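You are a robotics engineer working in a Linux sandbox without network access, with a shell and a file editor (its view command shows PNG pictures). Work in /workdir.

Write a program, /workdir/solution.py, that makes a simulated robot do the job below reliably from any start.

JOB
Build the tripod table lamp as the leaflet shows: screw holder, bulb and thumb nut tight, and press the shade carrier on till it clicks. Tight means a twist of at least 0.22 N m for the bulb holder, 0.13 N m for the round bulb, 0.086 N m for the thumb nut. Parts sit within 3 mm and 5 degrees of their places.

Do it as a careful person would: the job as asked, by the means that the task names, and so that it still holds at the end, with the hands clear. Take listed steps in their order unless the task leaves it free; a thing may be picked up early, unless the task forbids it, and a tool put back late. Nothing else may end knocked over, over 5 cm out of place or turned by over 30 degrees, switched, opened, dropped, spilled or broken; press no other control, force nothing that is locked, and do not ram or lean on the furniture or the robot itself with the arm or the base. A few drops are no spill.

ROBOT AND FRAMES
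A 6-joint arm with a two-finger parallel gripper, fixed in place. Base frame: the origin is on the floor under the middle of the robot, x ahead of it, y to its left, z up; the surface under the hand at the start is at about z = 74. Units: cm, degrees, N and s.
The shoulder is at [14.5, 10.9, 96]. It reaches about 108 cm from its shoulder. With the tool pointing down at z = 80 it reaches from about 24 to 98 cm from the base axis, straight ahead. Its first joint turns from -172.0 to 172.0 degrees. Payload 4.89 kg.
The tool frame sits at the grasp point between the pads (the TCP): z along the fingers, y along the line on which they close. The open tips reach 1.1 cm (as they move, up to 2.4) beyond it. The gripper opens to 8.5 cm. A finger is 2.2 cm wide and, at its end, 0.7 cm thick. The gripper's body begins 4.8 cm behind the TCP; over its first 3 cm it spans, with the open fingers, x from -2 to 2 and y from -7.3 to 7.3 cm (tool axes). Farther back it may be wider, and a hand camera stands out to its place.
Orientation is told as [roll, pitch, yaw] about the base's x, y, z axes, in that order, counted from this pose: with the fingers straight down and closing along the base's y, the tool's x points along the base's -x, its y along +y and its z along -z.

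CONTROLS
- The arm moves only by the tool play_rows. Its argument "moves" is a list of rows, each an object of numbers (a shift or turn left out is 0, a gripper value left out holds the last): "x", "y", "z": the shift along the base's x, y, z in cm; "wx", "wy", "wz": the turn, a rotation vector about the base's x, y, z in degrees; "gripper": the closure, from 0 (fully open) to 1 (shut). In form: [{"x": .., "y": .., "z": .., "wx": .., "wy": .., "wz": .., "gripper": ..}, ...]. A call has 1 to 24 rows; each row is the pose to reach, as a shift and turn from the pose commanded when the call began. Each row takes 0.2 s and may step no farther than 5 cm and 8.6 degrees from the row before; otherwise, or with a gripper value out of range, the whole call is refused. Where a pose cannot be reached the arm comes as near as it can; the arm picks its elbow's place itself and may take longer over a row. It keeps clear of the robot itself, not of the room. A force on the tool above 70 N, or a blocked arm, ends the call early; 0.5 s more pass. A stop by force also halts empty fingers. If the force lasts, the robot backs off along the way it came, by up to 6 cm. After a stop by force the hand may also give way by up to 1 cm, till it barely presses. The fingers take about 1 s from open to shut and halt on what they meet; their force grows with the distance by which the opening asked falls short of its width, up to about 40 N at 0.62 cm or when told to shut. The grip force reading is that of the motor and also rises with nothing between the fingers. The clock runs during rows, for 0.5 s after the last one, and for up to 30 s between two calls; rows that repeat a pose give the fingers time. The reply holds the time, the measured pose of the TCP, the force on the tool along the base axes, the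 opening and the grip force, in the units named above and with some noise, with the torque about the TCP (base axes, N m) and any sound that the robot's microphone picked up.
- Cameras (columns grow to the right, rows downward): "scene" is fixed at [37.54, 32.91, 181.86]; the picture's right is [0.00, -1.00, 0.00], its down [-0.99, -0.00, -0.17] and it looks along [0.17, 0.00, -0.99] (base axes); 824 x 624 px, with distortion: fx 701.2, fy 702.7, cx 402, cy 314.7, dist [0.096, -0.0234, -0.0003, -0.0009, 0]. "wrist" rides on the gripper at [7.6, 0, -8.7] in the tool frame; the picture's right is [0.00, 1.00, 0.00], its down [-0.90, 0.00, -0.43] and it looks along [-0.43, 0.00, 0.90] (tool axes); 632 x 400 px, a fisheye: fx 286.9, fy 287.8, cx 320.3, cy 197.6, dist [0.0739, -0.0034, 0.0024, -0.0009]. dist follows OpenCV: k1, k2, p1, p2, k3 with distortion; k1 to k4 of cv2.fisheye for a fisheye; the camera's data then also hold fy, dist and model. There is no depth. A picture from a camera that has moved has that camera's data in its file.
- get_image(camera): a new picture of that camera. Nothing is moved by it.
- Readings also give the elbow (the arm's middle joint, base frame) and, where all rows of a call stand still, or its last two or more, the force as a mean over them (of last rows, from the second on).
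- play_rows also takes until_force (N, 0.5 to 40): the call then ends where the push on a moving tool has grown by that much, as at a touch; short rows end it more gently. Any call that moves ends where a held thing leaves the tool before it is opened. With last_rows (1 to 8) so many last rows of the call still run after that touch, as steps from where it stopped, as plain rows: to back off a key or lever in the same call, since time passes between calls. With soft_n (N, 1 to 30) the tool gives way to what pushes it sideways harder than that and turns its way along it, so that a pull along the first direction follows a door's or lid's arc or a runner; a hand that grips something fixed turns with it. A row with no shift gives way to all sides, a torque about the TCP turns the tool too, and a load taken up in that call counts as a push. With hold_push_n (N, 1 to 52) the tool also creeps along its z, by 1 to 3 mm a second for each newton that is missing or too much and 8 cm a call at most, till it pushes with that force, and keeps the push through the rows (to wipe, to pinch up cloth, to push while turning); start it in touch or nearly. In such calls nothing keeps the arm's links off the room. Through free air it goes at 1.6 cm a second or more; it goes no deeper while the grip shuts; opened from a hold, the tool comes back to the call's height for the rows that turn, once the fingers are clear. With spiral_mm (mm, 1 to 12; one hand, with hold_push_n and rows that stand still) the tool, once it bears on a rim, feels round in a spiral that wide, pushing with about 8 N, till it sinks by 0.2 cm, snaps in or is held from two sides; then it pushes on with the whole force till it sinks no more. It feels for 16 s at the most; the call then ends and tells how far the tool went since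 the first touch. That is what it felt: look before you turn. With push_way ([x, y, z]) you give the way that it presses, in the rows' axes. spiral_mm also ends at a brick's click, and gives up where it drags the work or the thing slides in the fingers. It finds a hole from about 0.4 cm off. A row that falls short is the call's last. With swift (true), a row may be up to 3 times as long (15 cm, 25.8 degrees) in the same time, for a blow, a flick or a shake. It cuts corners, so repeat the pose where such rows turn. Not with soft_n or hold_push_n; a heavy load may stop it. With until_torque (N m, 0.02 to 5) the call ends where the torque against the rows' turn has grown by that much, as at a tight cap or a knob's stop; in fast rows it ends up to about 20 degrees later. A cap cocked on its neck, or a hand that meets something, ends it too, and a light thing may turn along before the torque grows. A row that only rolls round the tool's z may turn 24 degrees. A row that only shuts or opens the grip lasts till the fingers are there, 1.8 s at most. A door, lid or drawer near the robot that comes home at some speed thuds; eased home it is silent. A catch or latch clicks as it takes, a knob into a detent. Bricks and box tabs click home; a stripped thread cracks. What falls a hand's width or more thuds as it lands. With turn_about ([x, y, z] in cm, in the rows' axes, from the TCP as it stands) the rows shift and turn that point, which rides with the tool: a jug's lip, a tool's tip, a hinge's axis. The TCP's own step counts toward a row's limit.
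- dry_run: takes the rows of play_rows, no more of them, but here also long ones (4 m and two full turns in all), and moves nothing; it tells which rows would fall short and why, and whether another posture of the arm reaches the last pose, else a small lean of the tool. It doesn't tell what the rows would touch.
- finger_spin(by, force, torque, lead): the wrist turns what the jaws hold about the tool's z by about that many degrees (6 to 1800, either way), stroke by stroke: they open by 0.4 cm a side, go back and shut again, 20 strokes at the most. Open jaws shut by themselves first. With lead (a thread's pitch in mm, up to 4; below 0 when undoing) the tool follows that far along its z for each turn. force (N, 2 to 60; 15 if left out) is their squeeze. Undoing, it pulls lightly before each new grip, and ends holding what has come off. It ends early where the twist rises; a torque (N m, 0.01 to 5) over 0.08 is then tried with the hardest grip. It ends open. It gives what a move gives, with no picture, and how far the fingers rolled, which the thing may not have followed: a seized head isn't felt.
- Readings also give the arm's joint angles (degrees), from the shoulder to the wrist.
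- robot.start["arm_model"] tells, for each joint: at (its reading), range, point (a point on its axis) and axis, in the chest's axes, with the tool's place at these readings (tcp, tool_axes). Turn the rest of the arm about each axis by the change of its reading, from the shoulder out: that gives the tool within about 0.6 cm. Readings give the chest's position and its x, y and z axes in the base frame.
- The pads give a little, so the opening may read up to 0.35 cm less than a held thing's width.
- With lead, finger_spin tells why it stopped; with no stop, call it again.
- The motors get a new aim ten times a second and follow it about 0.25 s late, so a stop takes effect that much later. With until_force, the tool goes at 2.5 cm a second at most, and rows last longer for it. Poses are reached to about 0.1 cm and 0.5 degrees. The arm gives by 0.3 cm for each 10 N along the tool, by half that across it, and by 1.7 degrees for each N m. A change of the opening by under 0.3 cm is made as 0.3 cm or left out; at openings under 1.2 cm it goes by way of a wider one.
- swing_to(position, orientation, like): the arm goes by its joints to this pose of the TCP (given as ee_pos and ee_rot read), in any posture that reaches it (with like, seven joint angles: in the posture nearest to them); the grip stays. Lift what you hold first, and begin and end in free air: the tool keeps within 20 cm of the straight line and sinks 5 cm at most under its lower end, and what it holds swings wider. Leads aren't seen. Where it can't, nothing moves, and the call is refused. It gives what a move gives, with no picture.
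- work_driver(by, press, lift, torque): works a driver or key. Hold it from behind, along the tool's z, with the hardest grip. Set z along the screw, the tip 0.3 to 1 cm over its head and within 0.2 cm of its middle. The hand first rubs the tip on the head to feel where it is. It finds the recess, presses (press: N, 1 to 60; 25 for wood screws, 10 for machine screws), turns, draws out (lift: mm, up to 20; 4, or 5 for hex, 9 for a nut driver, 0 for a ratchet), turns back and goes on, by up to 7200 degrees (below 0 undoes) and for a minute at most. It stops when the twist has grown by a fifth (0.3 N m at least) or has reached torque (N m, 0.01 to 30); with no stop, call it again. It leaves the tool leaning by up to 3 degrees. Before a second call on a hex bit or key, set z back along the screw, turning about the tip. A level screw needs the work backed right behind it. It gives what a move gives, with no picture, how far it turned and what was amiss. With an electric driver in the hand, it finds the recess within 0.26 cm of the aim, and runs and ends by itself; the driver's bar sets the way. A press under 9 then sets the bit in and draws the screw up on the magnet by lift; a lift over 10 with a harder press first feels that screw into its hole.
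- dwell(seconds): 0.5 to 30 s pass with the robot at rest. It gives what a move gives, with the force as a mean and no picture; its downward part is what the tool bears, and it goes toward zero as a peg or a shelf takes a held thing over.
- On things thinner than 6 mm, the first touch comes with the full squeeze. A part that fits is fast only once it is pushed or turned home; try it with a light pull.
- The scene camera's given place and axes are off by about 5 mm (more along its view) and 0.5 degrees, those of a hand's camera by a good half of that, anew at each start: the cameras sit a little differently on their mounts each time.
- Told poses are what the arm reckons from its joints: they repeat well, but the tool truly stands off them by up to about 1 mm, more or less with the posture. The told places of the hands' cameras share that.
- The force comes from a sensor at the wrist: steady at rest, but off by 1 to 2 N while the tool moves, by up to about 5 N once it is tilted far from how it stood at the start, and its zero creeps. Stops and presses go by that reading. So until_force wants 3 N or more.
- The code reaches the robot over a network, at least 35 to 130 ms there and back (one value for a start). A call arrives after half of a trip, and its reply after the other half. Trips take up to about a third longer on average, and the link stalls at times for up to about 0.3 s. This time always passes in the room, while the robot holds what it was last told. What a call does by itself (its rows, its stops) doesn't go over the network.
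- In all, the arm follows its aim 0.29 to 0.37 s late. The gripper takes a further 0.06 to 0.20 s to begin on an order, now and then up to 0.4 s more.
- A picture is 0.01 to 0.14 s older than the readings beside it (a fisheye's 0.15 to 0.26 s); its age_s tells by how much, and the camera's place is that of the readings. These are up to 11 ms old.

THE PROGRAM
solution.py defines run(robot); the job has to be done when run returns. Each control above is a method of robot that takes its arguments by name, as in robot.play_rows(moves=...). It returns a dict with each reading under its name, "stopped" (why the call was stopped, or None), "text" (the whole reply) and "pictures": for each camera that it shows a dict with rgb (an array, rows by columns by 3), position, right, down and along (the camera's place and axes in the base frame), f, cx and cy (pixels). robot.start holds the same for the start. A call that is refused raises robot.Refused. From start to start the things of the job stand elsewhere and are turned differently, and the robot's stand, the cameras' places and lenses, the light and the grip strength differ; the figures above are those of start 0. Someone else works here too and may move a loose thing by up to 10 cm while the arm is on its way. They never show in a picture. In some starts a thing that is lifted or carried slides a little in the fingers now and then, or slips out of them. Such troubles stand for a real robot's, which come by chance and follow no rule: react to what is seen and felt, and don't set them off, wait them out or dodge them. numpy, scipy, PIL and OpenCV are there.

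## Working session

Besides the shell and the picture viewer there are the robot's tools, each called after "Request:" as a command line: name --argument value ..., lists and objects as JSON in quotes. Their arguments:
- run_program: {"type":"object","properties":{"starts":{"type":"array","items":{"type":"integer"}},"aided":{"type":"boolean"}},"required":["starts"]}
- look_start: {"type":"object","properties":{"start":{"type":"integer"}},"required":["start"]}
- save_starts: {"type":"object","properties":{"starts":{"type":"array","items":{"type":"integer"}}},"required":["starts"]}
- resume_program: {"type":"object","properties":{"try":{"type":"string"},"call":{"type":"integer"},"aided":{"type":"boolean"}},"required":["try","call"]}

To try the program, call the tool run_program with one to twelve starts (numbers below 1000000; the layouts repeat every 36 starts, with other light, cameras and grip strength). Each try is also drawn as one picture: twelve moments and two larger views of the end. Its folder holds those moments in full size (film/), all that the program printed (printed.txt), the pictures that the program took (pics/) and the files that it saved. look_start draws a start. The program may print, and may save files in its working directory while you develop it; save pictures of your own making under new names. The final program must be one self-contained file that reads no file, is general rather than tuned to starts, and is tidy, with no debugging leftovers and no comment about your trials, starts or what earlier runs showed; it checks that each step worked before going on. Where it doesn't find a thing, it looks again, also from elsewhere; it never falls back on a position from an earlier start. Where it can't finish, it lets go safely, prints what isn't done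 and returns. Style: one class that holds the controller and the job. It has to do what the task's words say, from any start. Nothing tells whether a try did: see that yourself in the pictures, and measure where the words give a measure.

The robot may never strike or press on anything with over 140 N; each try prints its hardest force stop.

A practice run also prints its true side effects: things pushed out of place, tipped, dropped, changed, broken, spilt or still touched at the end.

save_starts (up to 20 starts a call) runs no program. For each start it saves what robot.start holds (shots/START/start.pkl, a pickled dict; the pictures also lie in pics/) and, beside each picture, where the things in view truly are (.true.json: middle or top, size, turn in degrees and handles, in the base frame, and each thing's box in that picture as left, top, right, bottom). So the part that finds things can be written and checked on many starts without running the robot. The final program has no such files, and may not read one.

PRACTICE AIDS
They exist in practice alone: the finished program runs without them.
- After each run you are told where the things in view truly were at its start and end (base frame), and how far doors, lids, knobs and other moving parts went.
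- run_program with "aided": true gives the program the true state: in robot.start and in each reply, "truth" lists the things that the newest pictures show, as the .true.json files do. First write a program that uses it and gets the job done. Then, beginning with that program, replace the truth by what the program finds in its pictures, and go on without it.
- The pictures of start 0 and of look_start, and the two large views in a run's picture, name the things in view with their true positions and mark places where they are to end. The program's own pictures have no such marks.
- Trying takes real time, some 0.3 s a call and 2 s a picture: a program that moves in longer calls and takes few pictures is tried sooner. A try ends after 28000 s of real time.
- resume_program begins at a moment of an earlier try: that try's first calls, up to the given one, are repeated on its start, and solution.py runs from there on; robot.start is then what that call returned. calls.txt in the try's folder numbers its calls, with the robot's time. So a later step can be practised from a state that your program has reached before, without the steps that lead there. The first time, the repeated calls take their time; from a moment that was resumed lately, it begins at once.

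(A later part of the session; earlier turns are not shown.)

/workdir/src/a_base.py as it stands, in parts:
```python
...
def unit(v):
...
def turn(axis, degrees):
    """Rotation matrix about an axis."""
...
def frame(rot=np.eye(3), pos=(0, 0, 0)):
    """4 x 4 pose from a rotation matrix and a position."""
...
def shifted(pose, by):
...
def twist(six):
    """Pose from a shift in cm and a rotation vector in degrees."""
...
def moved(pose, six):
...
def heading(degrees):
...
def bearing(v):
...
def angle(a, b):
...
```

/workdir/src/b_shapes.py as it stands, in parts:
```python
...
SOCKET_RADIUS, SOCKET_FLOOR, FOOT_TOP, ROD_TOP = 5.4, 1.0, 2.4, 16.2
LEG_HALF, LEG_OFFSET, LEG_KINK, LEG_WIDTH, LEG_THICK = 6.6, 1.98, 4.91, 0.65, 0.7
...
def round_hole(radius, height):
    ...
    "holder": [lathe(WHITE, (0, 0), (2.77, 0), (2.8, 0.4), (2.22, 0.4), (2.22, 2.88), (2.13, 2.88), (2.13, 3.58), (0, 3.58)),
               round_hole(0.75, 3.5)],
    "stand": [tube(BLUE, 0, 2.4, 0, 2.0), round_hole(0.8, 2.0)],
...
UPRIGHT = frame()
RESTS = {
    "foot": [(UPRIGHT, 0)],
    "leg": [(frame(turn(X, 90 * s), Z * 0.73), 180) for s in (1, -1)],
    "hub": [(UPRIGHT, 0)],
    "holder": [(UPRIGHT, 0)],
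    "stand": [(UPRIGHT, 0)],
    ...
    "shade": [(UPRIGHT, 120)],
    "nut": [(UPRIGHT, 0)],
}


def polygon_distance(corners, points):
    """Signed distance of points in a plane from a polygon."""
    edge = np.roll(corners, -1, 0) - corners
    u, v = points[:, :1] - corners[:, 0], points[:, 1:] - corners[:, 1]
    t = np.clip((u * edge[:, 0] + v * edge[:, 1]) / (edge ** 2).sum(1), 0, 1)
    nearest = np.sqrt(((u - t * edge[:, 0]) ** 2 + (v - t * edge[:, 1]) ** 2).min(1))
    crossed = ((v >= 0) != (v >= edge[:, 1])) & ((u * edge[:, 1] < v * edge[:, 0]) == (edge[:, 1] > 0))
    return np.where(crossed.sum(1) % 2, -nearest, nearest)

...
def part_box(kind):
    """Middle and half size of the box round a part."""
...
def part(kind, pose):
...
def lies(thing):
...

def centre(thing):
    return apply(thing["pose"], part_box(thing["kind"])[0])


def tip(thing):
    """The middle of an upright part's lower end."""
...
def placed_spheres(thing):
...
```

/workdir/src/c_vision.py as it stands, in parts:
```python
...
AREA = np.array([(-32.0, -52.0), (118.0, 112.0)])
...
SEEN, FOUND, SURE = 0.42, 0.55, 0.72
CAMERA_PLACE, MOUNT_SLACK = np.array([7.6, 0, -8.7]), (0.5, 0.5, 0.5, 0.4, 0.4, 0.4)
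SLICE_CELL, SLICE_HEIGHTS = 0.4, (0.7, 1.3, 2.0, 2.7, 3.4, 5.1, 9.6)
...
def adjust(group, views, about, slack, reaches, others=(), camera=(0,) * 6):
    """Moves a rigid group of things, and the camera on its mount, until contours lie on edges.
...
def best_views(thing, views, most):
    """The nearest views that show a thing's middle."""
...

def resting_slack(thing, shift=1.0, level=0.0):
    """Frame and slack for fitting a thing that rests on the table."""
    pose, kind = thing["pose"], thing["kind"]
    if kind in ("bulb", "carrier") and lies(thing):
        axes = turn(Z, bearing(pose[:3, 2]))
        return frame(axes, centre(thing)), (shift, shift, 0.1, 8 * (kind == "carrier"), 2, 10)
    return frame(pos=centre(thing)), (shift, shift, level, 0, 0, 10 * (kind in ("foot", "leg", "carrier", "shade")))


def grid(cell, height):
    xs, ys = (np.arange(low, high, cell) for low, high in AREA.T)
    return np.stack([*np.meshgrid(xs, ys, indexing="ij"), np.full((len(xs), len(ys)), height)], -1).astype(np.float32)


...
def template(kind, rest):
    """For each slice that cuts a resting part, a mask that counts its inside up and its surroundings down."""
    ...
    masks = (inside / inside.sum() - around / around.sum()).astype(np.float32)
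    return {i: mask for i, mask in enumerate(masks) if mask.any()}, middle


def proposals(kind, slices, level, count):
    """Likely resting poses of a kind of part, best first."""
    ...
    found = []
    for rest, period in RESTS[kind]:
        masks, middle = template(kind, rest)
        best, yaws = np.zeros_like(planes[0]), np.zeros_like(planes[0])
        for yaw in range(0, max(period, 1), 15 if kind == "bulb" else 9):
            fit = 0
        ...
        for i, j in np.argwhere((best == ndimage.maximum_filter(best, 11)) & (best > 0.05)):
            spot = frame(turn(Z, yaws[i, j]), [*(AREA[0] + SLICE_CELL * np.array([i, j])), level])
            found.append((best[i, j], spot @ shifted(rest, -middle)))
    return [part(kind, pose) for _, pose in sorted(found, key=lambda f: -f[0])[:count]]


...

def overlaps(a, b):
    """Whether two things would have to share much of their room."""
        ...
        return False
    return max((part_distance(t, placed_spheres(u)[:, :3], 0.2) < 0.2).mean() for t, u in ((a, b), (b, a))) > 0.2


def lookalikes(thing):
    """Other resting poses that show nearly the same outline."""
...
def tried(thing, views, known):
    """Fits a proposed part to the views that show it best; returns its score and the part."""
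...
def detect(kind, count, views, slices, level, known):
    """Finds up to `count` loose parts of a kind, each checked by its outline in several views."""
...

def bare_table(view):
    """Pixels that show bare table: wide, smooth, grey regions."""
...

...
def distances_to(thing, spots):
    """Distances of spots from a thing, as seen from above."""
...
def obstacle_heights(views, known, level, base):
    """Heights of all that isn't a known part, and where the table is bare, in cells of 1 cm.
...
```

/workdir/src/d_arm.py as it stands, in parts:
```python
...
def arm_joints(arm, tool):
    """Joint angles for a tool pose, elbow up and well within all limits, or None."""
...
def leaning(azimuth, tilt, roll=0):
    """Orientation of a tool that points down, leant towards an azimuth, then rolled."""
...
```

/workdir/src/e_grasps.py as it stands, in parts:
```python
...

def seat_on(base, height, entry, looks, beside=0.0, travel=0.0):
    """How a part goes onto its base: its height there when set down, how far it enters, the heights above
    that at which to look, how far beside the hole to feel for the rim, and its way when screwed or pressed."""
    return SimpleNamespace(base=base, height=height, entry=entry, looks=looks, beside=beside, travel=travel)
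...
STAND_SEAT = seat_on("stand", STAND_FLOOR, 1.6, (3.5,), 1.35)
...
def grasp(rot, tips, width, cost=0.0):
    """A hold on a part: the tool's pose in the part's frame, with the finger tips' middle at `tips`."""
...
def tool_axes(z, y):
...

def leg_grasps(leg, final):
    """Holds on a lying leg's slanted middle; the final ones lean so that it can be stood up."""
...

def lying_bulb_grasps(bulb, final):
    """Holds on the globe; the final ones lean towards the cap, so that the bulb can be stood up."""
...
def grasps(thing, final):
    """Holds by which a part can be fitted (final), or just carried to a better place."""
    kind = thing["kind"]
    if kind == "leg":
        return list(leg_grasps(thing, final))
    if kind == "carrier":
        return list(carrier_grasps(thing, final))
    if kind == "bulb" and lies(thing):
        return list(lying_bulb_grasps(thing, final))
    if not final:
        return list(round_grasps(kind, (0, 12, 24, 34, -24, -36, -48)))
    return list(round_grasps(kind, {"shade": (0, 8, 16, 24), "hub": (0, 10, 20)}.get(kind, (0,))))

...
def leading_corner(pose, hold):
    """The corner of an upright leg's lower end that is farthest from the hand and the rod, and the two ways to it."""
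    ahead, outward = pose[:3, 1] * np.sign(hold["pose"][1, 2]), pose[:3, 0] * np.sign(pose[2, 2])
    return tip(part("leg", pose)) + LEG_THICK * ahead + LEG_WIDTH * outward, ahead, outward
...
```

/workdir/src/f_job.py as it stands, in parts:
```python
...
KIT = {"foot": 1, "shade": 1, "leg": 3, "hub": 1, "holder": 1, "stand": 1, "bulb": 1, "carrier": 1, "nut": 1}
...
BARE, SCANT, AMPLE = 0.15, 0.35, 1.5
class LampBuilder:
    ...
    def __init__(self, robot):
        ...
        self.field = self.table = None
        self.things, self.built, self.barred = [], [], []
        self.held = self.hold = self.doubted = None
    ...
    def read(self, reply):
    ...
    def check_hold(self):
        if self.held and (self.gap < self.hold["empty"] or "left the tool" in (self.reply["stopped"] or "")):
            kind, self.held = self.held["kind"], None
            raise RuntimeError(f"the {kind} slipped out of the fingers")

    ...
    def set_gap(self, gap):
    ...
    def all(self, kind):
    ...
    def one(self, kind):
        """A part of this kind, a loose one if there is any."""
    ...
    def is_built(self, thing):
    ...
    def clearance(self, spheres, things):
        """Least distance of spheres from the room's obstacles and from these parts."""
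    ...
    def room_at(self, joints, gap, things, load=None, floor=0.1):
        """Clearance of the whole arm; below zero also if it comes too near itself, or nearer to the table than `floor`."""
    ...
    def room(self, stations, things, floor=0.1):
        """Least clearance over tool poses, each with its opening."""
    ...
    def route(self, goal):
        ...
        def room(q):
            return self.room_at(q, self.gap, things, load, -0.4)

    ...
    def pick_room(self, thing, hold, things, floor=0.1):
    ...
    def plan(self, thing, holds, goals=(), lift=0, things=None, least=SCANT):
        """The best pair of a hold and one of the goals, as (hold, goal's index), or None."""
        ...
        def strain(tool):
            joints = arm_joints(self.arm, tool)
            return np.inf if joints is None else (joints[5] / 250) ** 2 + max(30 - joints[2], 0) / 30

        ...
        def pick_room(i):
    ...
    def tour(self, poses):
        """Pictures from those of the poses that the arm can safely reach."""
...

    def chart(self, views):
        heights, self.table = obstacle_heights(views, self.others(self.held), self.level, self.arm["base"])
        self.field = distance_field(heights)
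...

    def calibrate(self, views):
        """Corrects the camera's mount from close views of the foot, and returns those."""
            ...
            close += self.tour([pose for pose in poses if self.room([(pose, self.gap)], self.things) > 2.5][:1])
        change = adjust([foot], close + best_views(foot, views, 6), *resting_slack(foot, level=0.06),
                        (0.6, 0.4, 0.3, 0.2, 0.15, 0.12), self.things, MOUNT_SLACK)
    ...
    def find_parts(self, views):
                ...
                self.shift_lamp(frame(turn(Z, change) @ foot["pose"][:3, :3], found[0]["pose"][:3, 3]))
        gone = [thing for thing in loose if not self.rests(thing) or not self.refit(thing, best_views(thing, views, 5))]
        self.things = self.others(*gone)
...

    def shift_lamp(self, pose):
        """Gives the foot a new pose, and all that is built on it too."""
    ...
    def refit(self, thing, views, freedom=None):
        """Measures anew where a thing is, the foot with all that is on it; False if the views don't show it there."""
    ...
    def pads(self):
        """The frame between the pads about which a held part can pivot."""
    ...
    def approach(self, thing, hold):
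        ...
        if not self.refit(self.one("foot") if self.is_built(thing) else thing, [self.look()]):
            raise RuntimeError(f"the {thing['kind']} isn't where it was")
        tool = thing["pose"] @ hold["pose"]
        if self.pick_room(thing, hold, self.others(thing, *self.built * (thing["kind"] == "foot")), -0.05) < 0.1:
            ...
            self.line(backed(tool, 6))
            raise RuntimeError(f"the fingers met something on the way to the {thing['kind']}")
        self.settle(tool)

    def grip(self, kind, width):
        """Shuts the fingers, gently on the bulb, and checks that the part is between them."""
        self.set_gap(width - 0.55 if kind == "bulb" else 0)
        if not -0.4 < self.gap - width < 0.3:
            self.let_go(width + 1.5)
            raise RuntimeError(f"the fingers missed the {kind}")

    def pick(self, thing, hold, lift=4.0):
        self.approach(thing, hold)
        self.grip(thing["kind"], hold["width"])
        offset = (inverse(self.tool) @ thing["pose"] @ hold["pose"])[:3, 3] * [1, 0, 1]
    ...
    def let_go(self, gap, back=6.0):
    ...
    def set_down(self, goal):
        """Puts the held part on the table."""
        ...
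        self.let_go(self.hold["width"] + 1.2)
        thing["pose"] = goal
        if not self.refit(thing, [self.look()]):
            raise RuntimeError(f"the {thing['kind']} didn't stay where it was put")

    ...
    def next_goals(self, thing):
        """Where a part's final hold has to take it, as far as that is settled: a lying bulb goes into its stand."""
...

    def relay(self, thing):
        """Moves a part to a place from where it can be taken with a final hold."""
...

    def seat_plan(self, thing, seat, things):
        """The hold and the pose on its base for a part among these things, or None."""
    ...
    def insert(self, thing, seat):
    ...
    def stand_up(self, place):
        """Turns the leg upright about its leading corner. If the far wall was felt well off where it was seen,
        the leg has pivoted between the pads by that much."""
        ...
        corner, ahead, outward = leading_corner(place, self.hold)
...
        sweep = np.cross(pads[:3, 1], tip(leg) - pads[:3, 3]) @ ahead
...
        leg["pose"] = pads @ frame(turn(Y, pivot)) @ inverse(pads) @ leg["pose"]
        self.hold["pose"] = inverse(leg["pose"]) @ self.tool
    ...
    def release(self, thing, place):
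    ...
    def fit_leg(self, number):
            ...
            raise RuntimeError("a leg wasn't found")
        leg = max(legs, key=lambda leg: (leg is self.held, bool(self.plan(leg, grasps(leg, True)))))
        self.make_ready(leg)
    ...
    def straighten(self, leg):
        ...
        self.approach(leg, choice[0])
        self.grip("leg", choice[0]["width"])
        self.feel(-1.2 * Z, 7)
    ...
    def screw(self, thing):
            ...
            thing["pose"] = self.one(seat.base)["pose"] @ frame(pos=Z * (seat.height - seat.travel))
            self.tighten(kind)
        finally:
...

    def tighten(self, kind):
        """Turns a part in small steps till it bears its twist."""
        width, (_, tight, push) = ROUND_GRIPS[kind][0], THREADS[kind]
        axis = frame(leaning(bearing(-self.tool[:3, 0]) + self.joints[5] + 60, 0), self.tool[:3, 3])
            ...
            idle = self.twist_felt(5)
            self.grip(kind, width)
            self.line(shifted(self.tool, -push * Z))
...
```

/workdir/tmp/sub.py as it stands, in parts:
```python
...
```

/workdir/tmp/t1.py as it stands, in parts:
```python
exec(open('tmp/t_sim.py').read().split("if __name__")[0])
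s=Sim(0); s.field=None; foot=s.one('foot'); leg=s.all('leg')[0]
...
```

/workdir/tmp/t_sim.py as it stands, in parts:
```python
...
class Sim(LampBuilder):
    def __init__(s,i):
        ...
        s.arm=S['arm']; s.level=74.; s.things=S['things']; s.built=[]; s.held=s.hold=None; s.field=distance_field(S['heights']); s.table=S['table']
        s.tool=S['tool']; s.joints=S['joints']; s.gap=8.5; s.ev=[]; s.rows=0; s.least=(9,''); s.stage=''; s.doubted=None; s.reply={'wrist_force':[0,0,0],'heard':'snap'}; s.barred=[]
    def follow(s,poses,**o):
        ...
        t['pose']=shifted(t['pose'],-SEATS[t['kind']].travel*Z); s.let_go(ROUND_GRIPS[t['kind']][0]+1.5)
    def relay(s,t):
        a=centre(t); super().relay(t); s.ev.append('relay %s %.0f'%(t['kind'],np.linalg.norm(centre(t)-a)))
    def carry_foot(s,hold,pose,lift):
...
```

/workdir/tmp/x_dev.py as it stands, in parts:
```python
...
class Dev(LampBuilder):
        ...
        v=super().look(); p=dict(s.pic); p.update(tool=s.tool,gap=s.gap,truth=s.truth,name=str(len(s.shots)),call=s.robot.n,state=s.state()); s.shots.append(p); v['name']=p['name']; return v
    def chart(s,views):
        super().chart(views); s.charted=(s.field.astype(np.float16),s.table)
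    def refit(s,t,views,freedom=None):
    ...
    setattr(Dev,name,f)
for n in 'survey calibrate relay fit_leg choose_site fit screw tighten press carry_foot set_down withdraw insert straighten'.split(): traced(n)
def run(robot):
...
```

View /workdir/tmp/m.png

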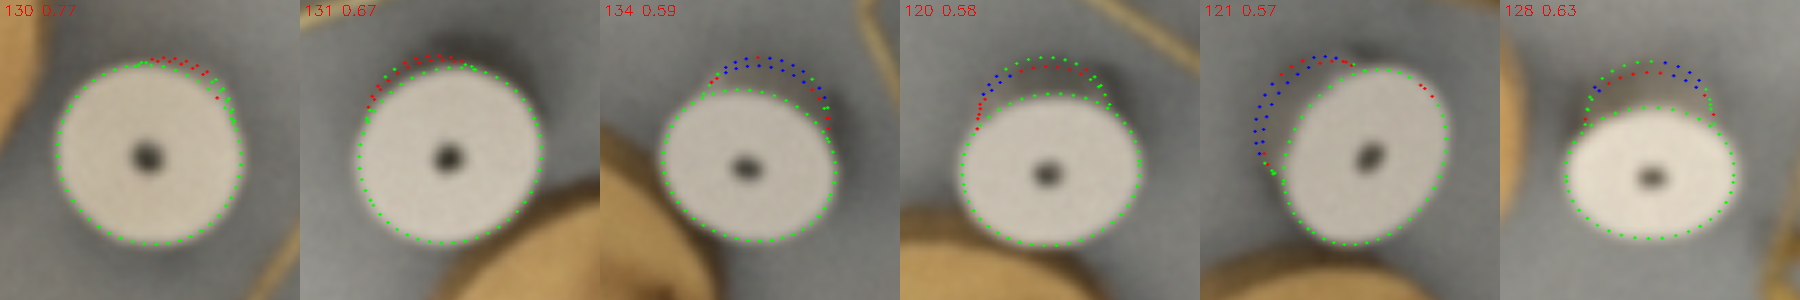

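```bash
cd /workdir && cp -r src tmp/src_044 && python3 - <<'E'
exec(open('tmp/sub.py').read())
sub('b','''    "nut": [(UPRIGHT, 0)],
}
''','''    "nut": [(UPRIGHT, 0)],
}

# How else it may lie after a fall: on its side, then on its head.
UPSETS = {
    "leg": [(frame(turn(Y, -71), Z * 0.89), 360)],
    "hub": [(frame(turn(Y, 90), Z * 2.85), 360), (frame(turn(Y, 180), Z * 2.0), 0)],
    "holder": [(frame(turn(Y, 102), Z * 2.82), 360), (frame(turn(Y, 180), Z * 3.58), 0)],
    "shade": [(frame(turn(Y, 90), Z * 8.85), 360)],
    "nut": [(frame(turn(Y, 90), Z * 1.3), 360), (frame(turn(Y, 180), Z * 2.4), 0)],
}
''')
sub('b','''def centre(thing):''','''def upset(thing):
    """Whether a round part has to be turned over before it can be fitted."""
    return thing["kind"] in ("hub", "holder", "shade", "nut") and thing["pose"][2, 2] < 0.7


def twins(kind):
    """Turns after which a part rests as before."""
    axis, step = {"leg": (Y, 180), "carrier": (Z, 180)}.get(kind, (Z, 20))
    return [frame(turn(axis, degrees)) for degrees in range(0, 360, step)]


def resting(kind, rest, yaw, spot):
    """A part in one of its rests, turned by `yaw`, with its middle over a spot on the table."""
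    return part(kind, frame(turn(Z, yaw), spot) @ shifted(rest, -centre(part(kind, rest)) * [1, 1, 0]))


def settled(thing, rests, level):
    """A part as it lies when tipped, the shortest way, into one of these rests."""
    kind, pose = thing["kind"], thing["pose"]
    rest = max((rest @ twin for rest, _ in rests for twin in twins(kind)), key=lambda rest: rest[2, :3] @ pose[2, :3])
    spin = pose[:3, :3] @ rest[:3, :3].T
    return resting(kind, rest, bearing([spin[0, 0] + spin[1, 1], spin[1, 0] - spin[0, 1]]), [*centre(thing)[:2], level])


def centre(thing):''')
sub('b','''               round_hole(0.75, 3.5)],''','''               round_hole(0.75, 3.5), round_hole(0.45, 0)],''')
between('c','def resting_slack','def grid','''def resting_slack(thing, shift=1.0, level=0.0):
    """Frame and slack for fitting a thing that rests on the table, or askew on something else."""
    pose, kind = thing["pose"], thing["kind"]
    if thing.get("askew"):
        return frame(pos=centre(thing)), (shift, shift, shift / 2, 6 * shift, 6 * shift, 10)
    if kind != "leg" and abs(pose[2, 2]) < 0.9:
        axes = turn(Z, bearing(pose[:3, 2]))
        return frame(axes, centre(thing)), (shift, shift, 0.1, 8 * (kind in ("carrier", "shade")), 2, 10)
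    return frame(pos=centre(thing)), (shift, shift, level, 0, 0, 10 * (kind in ("foot", "leg", "carrier", "shade")))


''')
sub('c','''    return {i: mask for i, mask in enumerate(masks) if mask.any()}, middle


def proposals(kind, slices, level, count):''','''    return {i: mask for i, mask in enumerate(masks) if mask.any()}


def proposals(kind, slices, level, count, upsets=()):''')
sub('c','''    for rest, period in RESTS[kind]:
        masks, middle = template(kind, rest)''','''    for rest, period in [*RESTS[kind], *upsets]:
        masks = template(kind, rest)''')
sub('c','''range(0, max(period, 1), 15 if kind == "bulb" else 9)''','''range(0, max(period, 1), 9 if kind in ("leg", "carrier", "shade") else 15)''')
sub('c','''            spot = frame(turn(Z, yaws[i, j]), [*(AREA[0] + SLICE_CELL * np.array([i, j])), level])
            found.append((best[i, j], spot @ shifted(rest, -middle)))
    return [part(kind, pose) for _, pose in sorted(found, key=lambda f: -f[0])[:count]]''','''            found.append((best[i, j], resting(kind, rest, yaws[i, j], [*(AREA[0] + SLICE_CELL * np.array([i, j])), level])))
    return [thing for _, thing in sorted(found, key=lambda f: -f[0])[:count]]''')
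sub('c','''def overlaps(a, b):''','''def overlaps(a, b, share=0.2):''')
sub('c','''for t, u in ((a, b), (b, a))) > 0.2''','''for t, u in ((a, b), (b, a))) > share''')
sub('c','''def bare_table(view):''','''def suspects(kind, views, slices, level, known):
    """The few likeliest places, apart from each other, of a part that may lie any way up."""
    guesses = proposals(kind, slices, level, 60, UPSETS.get(kind, ()))
    trials = [tried(thing, views, known) for thing in guesses if not any(overlaps(thing, other, 0.6) for other in known)]
    chosen = []
    for merit, thing in sorted(trials, key=lambda trial: -trial[0]):
        if merit > 0.22 and all(np.linalg.norm(centre(thing) - centre(other)) > 4 for other in chosen):
            chosen.append(thing)
    return chosen[:4]


def propped(thing, level):
    """Ways in which a part may lie askew, with one side or all of it on something low."""
    kind, middle = thing["kind"], centre(thing)
    along = thing["pose"][:3, :3] @ [-0.37 * (kind == "leg"), 0, 1]
    for tilt, side in itertools.product((9, 18), (0, 180) if kind == "leg" else (0, 90, 180, 270)):
        pose = frame(turn(heading(bearing(along) + 90 + side), tilt), middle) @ shifted(thing["pose"], -middle)
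        yield dict(part(kind, shifted(pose, (level - placed_spheres(part(kind, pose))[:, 2].min()) * Z)), askew=True)
    for height in (2 * LEG_THICK, FOOT_TOP):
        yield dict(part(kind, shifted(thing["pose"], height * Z)), askew=True)


def identify(guess, views, known, level):
    """The way of lying, at about a guess's place, that suits the views best: its score and the part."""
    kind, spot = guess["kind"], [*centre(guess)[:2], level]
    things = [resting(kind, rest, yaw, spot) for rest, period in RESTS[kind] + UPSETS.get(kind, [])
              for yaw in range(0, max(period, 1), 15 if kind in ("leg", "carrier", "shade") else 30)]
    trials = sorted((tried(thing, views, known) for thing in [guess] + things), key=lambda trial: -trial[0])
    trials += [tried(part(kind, pose), views, known) for pose in lookalikes(trials[0][1])]
    if max(merit for merit, _ in trials) < SURE:
        askew = [tried(thing, views, known) for _, flat in trials[:5] for thing in propped(flat, level)]
        trials += [(merit - 0.08, thing) for merit, thing in askew]
    return max(((merit, thing) for merit, thing in trials if not any(overlaps(thing, other) for other in known)),
               key=lambda trial: trial[0], default=(0, guess))


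def bare_table(view):''')
sub('c','''    if kind == "leg":
        along = unit([LEG_OFFSET, 0, -LEG_KINK])
        return''','''    if kind == "leg":
        along = unit([LEG_OFFSET, 0, -LEG_KINK])
        return''')
between('e','def leg_grasps','def lying_bulb','''def upset_grasps(thing, turning):
    """Holds across a round part that lies on its side or head; those for turning it over lean half the way."""
    up, kind = thing["pose"][2, :3], thing["kind"]
    on_head = up[2] < -0.7
    width, height = UPSET_GRIPS[kind][on_head]
    tilts = ((135, 128, 142) if on_head else (45, 52, 59, 38)) if turning else range(45, 181, 15)
    for tilt, azimuth, flip, past in itertools.product(tilts, range(0, 360, 20), (0, 180), (0.8, 0.45, 0.15)):
        rot = leaning(azimuth, tilt, flip)
        if rot[:, 2] @ up < -0.55 and abs(rot[:, 1] @ up) < 0.2:
            yield grasp(rot, Z * height + past * rot[:, 2], width, 1.8 - past + rot[:, 2] @ up + 3 * abs(rot[:, 1] @ up))


def leg_grasps(leg, final):
    """Holds on a lying leg's slanted middle; the final ones lean so that it can be stood up."""
    middle = unit([LEG_OFFSET, 0, -LEG_KINK])
    up = max((side * face for face in (Y, np.cross(middle, Y)) for side in (1, -1)), key=lambda face: leg["pose"][2, :3] @ face)
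    width = 2 * (LEG_WIDTH if up[1] else LEG_THICK)
    choices = [(50, 1.0, 0), (56, 1.5, 0.15), (60, 2.0, 0.3)]
    if not final:
        choices = [(slope, offset + np.sign(slope - 90), abs(slope - 90) / 40 + abs(offset) / 6)
                   for slope in (89, 75, 60, 45, 105, 120, 135) for offset in (0, 2, -2, 3.6, -3.6)]
    for end, (slope, offset, cost) in itertools.product((1, -1), choices):
        along = end * middle
        z = np.cos(np.radians(slope)) * along - np.sin(np.radians(slope)) * up
        rot = tool_axes(z, np.cross(up, along))
        rot = rot if rot[:, 0] @ along > 0 else tool_axes(z, -rot[:, 1])
        hold = grasp(rot, along * offset - 0.5 * up + np.sign(90 - slope) * 1.1 * rot[:, 0], width, cost)
        yield hold
        if not final:
            yield dict(hold, opening=width + 0.7, cost=cost + 0.8)


''')
sub('e','''    if kind == "bulb" and lies(thing):
        return list(lying_bulb_grasps(thing, final))
''','''    if kind == "bulb" and lies(thing):
        return list(lying_bulb_grasps(thing, final))
    if kind in UPSET_GRIPS and upset(thing):
        return list(upset_grasps(thing, final))
''')
sub('e','''

def seat_on(''','''
# The width and the height at which they are taken when they lie on the side, and when they stand on the head.
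UPSET_GRIPS = {"hub": ((5.7, 1.0), (5.7, 1.0)), "holder": ((4.46, 2.1), (5.6, 0.2)), "nut": ((2.66, 1.15), (2.66, 1.0))}


def seat_on(''')
sub('e','''width, height = UPSET_GRIPS[kind][on_head]''','''width, height = UPSET_GRIPS[kind][int(on_head)]''')
sub('e','''pose[:3, 1] * np.sign(hold["pose"][1, 2]),''','''pose[:3, 1] * (1 if hold["pose"][1, 2] > 0 else -1),''')
sub('f','''        off = (corner - leading_corner(leg["pose"], self.hold)[0]) @ ahead - 0.08
        sweep = np.cross(pads[:3, 1], tip(leg) - pads[:3, 3]) @ ahead
        pivot = np.degrees((off - np.clip(off, -0.2, 0.2)) / sweep)
''','''        sweep = np.cross(pads[:3, 1], tip(leg) - pads[:3, 3]) * [1, 1, 0]
        off = (corner - 0.08 * ahead - leading_corner(leg["pose"], self.hold)[0]) @ unit(sweep)
        pivot = np.degrees((off - np.clip(off, -0.2, 0.2)) / np.linalg.norm(sweep))
''')
sub('f','''If the far wall was felt well off where it was seen,''','''If the walls were felt well off where they were seen,''')
sub('f','''return self.room_at(q, self.gap, things, load, -0.4)''','''return self.room_at(q, self.gap, things, load, 1.0)''')
sub('f','''            joints = arm_joints(self.arm, tool)
            return np.inf if joints''','''            joints = arm_joints(self.arm, tool) if tool[2, 2] < 0.1 else None
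            return np.inf if joints''')
between('f','    def calibrate(','''        change = adjust([foot], close +''','''    def close_views(self, spot, ranges, ways):
        """Pictures of a spot with the hand rolled, tilted and turned aside in these ways, each from as near as is safe."""
        azimuth, views = bearing(spot - self.arm["base"]), []
        for roll, tilt, side in ways:
            rot = leaning(azimuth + side, tilt, roll)
            poses = [frame(rot, spot - rot @ (CAMERA_PLACE + unit([-0.25, 0, 0.97]) * far)) for far in ranges]
            views += self.tour([pose for pose in poses if self.room([(pose, self.gap)], self.others(self.held)) > 2.5][:1])
        return views

    def calibrate(self, views):
        """Corrects the camera's mount from close views of the foot, and returns those."""
        foot = self.one("foot")
        close = self.close_views(foot["pose"][:3, 3] + 4 * Z, (22, 26, 30, 35), (
            (-100, 15, 0), (-60, 30, -35), (0, 25, 0), (0, -8, 0), (60, 30, 35), (100, 15, 0), (155, 50, 0)))
''')
between('f','''        gone = [thing for thing in loose''','    def shift_lamp','''        gone = [thing for thing in loose if thing.get("lost") or not self.refit(thing, best_views(thing, views, 5))]
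        self.things = self.others(*gone)
        for kind, count in KIT.items():
            missing = count - sum(thing is not self.doubted for thing in self.all(kind))
            found = detect(kind, missing, views, slices(), self.level, self.others(self.held)) if missing else []
            if kind not in self.fallen:
                self.things, missing, found = self.things + found, missing - len(found), []
            if missing:
                self.chart(views, found)
                self.search(found + suspects(kind, views, slices(), self.level, self.others(self.held) + found), missing, views)
            if len(self.all(kind)) > count:
                self.things = self.others(self.doubted)
                self.built = [thing for thing in self.built if thing is not self.doubted]
        self.doubted = None

    def search(self, guesses, missing, views):
        """Looks from close by at the places where missing parts may lie, any way up."""
        for guess in guesses:
            if missing:
                self.things.append(guess)
                try:
                    close = self.close_views(centre(guess), (21, 25, 30), ((-90, 10, 0), (0, 5, 0), (90, 10, 0), (150, 45, 0)))
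                finally:
                    self.things.pop()
                merit, thing = identify(guess, close + best_views(guess, views, max(4 - len(close), 0)),
                                        self.others(self.held), self.level)
                if merit > FOUND:
                    self.things.append(thing)
                    missing -= 1

    def lose(self, thing, trouble):
        """Gives up the step; a loose part will be searched for anew."""
        if thing["kind"] != "foot" and not self.is_built(thing):
            thing["lost"] = True
            self.fallen.add(thing["kind"])
        raise RuntimeError(f"the {thing['kind']} {trouble}")

''')
sub('f','''    def chart(self, views):
        heights, self.table = obstacle_heights(views, self.others(self.held), self.level''','''    def chart(self, views, guessed=()):
        heights, self.table = obstacle_heights(views, [*self.others(self.held), *guessed], self.level''')
sub('x','''    def chart(s,views):
        super().chart(views);''','''    def chart(s,views,g=()):
        super().chart(views,g);''')
sub('f','''        self.things, self.built, self.barred = [], [], []''','''        self.things, self.built, self.barred, self.fallen = [], [], [], set()''')
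sub('tmp/t_sim.py','s.barred=[]','s.barred=[]; s.fallen=set()')
sub('f','''            kind, self.held = self.held["kind"], None
            raise RuntimeError(f"the {kind} slipped out of the fingers")''','''            thing, self.held = self.held, None
            self.lose(thing, "slipped out of the fingers")''')
sub('f','''            raise RuntimeError(f"the {thing['kind']} isn't where it was")
        tool = thing''','''            self.lose(thing, "isn't where it was")
        tool = thing''')
sub('f','''            raise RuntimeError(f"the fingers met something on the way to the {thing['kind']}")''','''            self.lose(thing, "couldn't be reached, as the fingers met something")''')
sub('f','''            raise RuntimeError(f"the {thing['kind']} didn't stay where it was put")''','''            self.lose(thing, "didn't stay where it was put")''')
sub('f','''        thing["pose"] = goal
        if not self.refit''','''        thing["pose"], thing["askew"] = goal, False
        if not self.refit''')
sub('f','''    def grip(self, kind, width):
        """Shuts the fingers, gently on the bulb, and checks that the part is between them."""
        self.set_gap(width - 0.55 if kind == "bulb" else 0)
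        if not -0.4 < self.gap - width < 0.3:
            self.let_go(width + 1.5)
            raise RuntimeError(f"the fingers missed the {kind}")''','''    def grip(self, thing, width):
        """Shuts the fingers, gently on the bulb, and checks that the part is between them."""
        self.set_gap(width - 0.55 if thing["kind"] == "bulb" else 0)
        if not -0.4 < self.gap - width < 0.3:
            self.let_go(width + 1.3)
            self.lose(thing, "isn't between the fingers")''')
sub('f','''self.grip(thing["kind"], hold["width"])''','''self.grip(thing, hold["width"])''')
sub('f','''self.grip("leg", choice''','''self.grip(leg, choice''')
sub('f','''            self.grip(kind, width)''','''            self.grip(thing, width)''')
sub('f','''            self.tighten(kind)''','''            self.tighten(thing)''')
sub('f','''    def tighten(self, kind):
        """Turns a part in small steps till it bears its twist."""
''','''    def tighten(self, thing):
        """Turns a part in small steps till it bears its twist."""
        kind = thing["kind"]
''')
between('f','    def relay(self','    def seat_plan','''    def places(self, thing, others, shunned):
        """A resting part at free places, the least moved first, from which it could be taken with a final hold."""
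        middle, radius = centre(thing), max(part_box(thing["kind"])[1][:2 + lies(thing)])
        spots = [spot for spot in [middle, *self.spots(middle, radius + 2.5, others)[::2]]
                 if all(distances_to(other, spot) > radius + 8 for other in shunned)][:150]
        options = sorted((np.linalg.norm(spot - middle) / 12 + abs(yaw) / 90, i, yaw)
                         for i, spot in enumerate(spots) for yaw in (0, 25, -25, 55, -55, 90, -90, 135, -135, 180))
        for _, i, yaw in options:
            there = part(thing["kind"], frame(turn(Z, yaw), spots[i]) @ shifted(thing["pose"], -middle))
            if self.clearance(placed_spheres(there), others) > 1.0 and self.plan(
                    there, grasps(there, True), *self.next_goals(there), others, 0.9):
                yield there["pose"]

    def relay(self, thing, shunned=()):
        """Moves a part to a better place; one that is upset it turns over on the way if it can. False if it can't be moved."""
        kind, others = thing["kind"], self.others(thing)
        start = part(kind, self.hold["rest"] if thing is self.held else thing["pose"])
        ways = [(RESTS[kind] + UPSETS.get(kind, []), False)]
        if upset(start):
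            ways.insert(0, (UPSETS[kind][:1] if start["pose"][2, 2] < -0.7 else RESTS[kind], True))
        for rests, turning in ways:
            holds = [self.hold] if thing is self.held else [
                hold for hold in grasps(thing, turning) if self.pick_room(thing, hold, others) > BARE]
            as_it_lies = kind in ("bulb", "carrier") and not thing.get("askew")
            places = self.places(start if as_it_lies else settled(start, rests, self.level), others, shunned)
            for place in itertools.islice(places, 120 if holds else 0):
                goals = [place @ twin for twin in twins(kind)] if turning else [place]
                choice = self.plan(thing, holds, goals, 4, least=BARE)
                if choice:
                    if thing is not self.held:
                        self.pick(thing, choice[0])
                    self.set_down(goals[choice[1]])
                    return True
        return False

    def clear_round(self, thing):
        """Moves away another part that keeps the hand from this one."""
        foot = self.one("foot")
        near = sorted(self.others(thing, *self.built), key=lambda other: distances_to(other, centre(thing)))
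        for count in (1, 2, 3):
            other, rest = near[count - 1], self.others(thing, *near[:count], *self.built * any(t is foot for t in near[:count]))
            if not any(self.pick_room(thing, hold, rest) > BARE for hold in grasps(thing, False)):
                continue
            if other is foot and len(self.built) <= KIT["leg"]:
                return self.move_foot(lambda pose: distances_to(thing, pose[:3, 3]) > 15, [0])
            if other["kind"] not in ("foot", "stand") and self.relay(other, [thing]):
                return
        self.lose(thing, "can't be reached")

    def make_ready(self, thing):
        """Sees to it that a part can be taken with a final hold. One that didn't go on is taken anew."""
        if thing is self.held and (thing.pop("worn", False) or upset(part(thing["kind"], self.hold["rest"]))):
            self.relay(thing)
        if thing is self.held:
            return
        for _ in range(6):
            if not upset(thing) and self.plan(thing, grasps(thing, True), *self.next_goals(thing)):
                break
            if not self.relay(thing):
                self.clear_round(thing)
        else:
            self.lose(thing, "can't be brought to lie right")
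        if thing["kind"] == "bulb" and lies(thing):
            self.release(thing, self.insert(thing, STAND_SEAT))

''')
sub('f','''key=lambda leg: (leg is self.held, bool(self.plan(leg, grasps(leg, True)))))''','''key=lambda leg: (leg is self.held, bool(leg.get("askew")), bool(self.plan(leg, grasps(leg, True)))))''')
sub('tmp/t_sim.py','''    def relay(s,t):
        a=centre(t); super().relay(t); s.ev.append('relay %s %.0f'%(t['kind'],np.linalg.norm(centre(t)-a)))''','''    def relay(s,t,sh=()):
        a=centre(t); r=super().relay(t,sh); s.ev.append('relay %s %.0f t%.0f'%(t['kind'],np.linalg.norm(centre(t)-a),angle(t['pose'][:3,2],Z))+'X'*(not r)); return r''')
sub('x',"insert straighten'","insert straighten clear_round search'")
E
grep -n "rests(" src/f_job.py; cat > tmp/t_drop.py <<'E'
# mock: a part in a random rest at a random place; can it be made ready?
exec(open('tmp/t_sim.py').read().split("if __name__")[0])
for seed in map(int,sys.argv[2:]):
    rng=np.random.default_rng(seed); s=Sim(seed%36); kind=sys.argv[1]; t=s.one(kind); R=UPSETS.get(kind,[])+RESTS[kind][:1]*(kind in('leg','bulb','carrier'))
    rest=R[rng.integers(len(R))][0]; c=centre(t)
    while True:
        spot=np.r_[c[:2]+rng.normal(0,8,2),74]; u=resting(kind,rest,rng.uniform(0,360),spot)
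        if s.clearance(placed_spheres(u),s.others(t))>-.2 and s.table[tuple((spot[:2]-AREA[0]).astype(int))]: break
    t['pose']=u['pose']; t0=time.time(); a=angle(t['pose'][:3,2],Z); gap=s.clearance(placed_spheres(u),s.others(t))
    ok=s.attempt(lambda: s.fit_leg(1) if 0 else s.make_ready(t))
    if ok and kind=='leg':
        s.things=[x for x in s.things if x is t or x['kind']!='leg' or x.update(kind='leg') is None]; s.all=lambda k,f=s.all:[t] if k=='leg' else f(k); ok=s.attempt(lambda: s.fit_leg(1))
    print(kind,seed,'OK' if ok else 'FAIL','tilt %.0f gap %.1f r %.0f'%(a,gap,np.linalg.norm((spot-s.arm['base'])[:2])),'%.0fs'%(time.time()-t0),'; '.join(s.ev),flush=True)
E
export OMP_NUM_THREADS=1 OPENBLAS_NUM_THREADS=1; (timeout 280 python3 tmp/t_drop.py holder 0 1 2 3 4 5 6 7;timeout 200  python3 tmp/t_drop.py leg 0 1 2 3 4 5 6 7 8 9 10 11) > tmp/o1.txt 2>&1 & (timeout 240 python3 tmp/t_drop.py hub 0 1 2 3 4 5; timeout 240 python3 tmp/t_drop.py nut 0 1 2 3 4 5) > tmp/o2.txt 2>&1; wait; cat tmp/o1.txt tmp/o2.txt
```

```text
holder 0 OK tilt 180 gap 3.0 r 38 2s relay holder 1 t102; relay holder 1 t0
holder 1 OK tilt 102 gap 3.0 r 59 1s relay holder 1 t0
holder 2 OK tilt 180 gap 1.7 r 51 3s relay holder 1 t102; relay holder 1 t0
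holder 3 OK tilt 180 gap 0.9 r 58 4s relay holder 1 t102; relay holder 1 t0
holder 4 OK tilt 180 gap 3.0 r 49 2s relay holder 1 t102; relay holder 1 t0
holder 5 OK tilt 180 gap 2.1 r 78 9s relay holder 1 t102; relay holder 1 t0
holder 6 OK tilt 102 gap 2.5 r 60 1s relay holder 1 t0
holder 7 OK tilt 180 gap 3.0 r 72 2s relay holder 1 t102; relay holder 1 t0
leg 0 OK tilt 90 gap 1.2 r 72 2s relay leg 53 t90
leg 1 OK tilt 71 gap -0.1 r 84 2s relay leg 26 t71
leg 2 OK tilt 90 gap 0.0 r 59 0s 
leg 3 OK tilt 90 gap 3.0 r 80 0s 
leg 4 OK tilt 90 gap 3.0 r 70 0s 
leg 5 OK tilt 90 gap 2.2 r 72 1s 
leg 6 FAIL tilt 71 gap 0.1 r 68 1s relay leg 24 t71; ** the leg doesn't go on
leg 7 OK tilt 90 gap 0.7 r 79 1s 
leg 8 OK tilt 90 gap 2.8 r 84 1s 
leg 9 FAIL tilt 71 gap 3.0 r 93 0s relay leg 0 t71X; ** the leg can't be reached
leg 10 OK tilt 90 gap 0.6 r 77 0s 
leg 11 FAIL tilt 71 gap 3.0 r 95 0s ** the leg doesn't go on
hub 0 OK tilt 180 gap 2.4 r 55 2s relay hub 2 t90; relay hub 2 t0
hub 1 OK tilt 90 gap -0.2 r 70 1s relay hub 6 t0
hub 2 OK tilt 180 gap -0.1 r 72 1s relay hub 4 t90; relay hub 2 t0
hub 3 OK tilt 180 gap 1.6 r 51 2s relay hub 2 t90; relay hub 2 t0
hub 4 OK tilt 180 gap 3.0 r 38 2s relay hub 2 t90; relay hub 2 t0
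hub 5 FAIL tilt 180 gap 2.8 r 81 44s relay hub 2 t90; relay hub 0 t90; relay hub 0 t90; relay hub 0 t90; relay hub 0 t90; relay hub 0 t90; ** the hub can't be brought to lie right; (44s)
nut 0 OK tilt 180 gap 1.1 r 82 20s relay nut 22 t90; relay nut 0 t0; (20s)
nut 1 FAIL tilt 90 gap 1.4 r 96 0s relay nut 0 t90X; ** the nut can't be reached
nut 2 OK tilt 180 gap 3.0 r 56 2s relay nut 0 t90; relay nut 0 t0
nut 3 OK tilt 180 gap 3.0 r 79 2s relay nut 4 t90; relay nut 0 t0
nut 4 OK tilt 180 gap 1.2 r 67 4s relay nut 7 t90; relay nut 0 t0
nut 5 OK tilt 180 gap 3.0 r 81 3s relay nut 16 t90; relay nut 0 t0
```

```bash
cd /workdir && wc -l src/*.py && cat mk.sh
```

```text
   102 src/a_base.py
   262 src/b_shapes.py
   436 src/c_vision.py
   161 src/d_arm.py
   167 src/e_grasps.py
   910 src/f_job.py
  2038 total
#!/bin/bash
# ./mk.sh [dev [extra files]] : builds solution.py
cd /workdir; S="src/a_base.py src/b_shapes.py src/c_vision.py src/d_arm.py src/e_grasps.py src/f_job.py"
if [ "$1" = dev ]; then shift; cat $S tmp/x_dev.py "$@" > solution.py; else cat $S > solution.py; fi
python3 -m py_compile solution.py && wc -l solution.py
```

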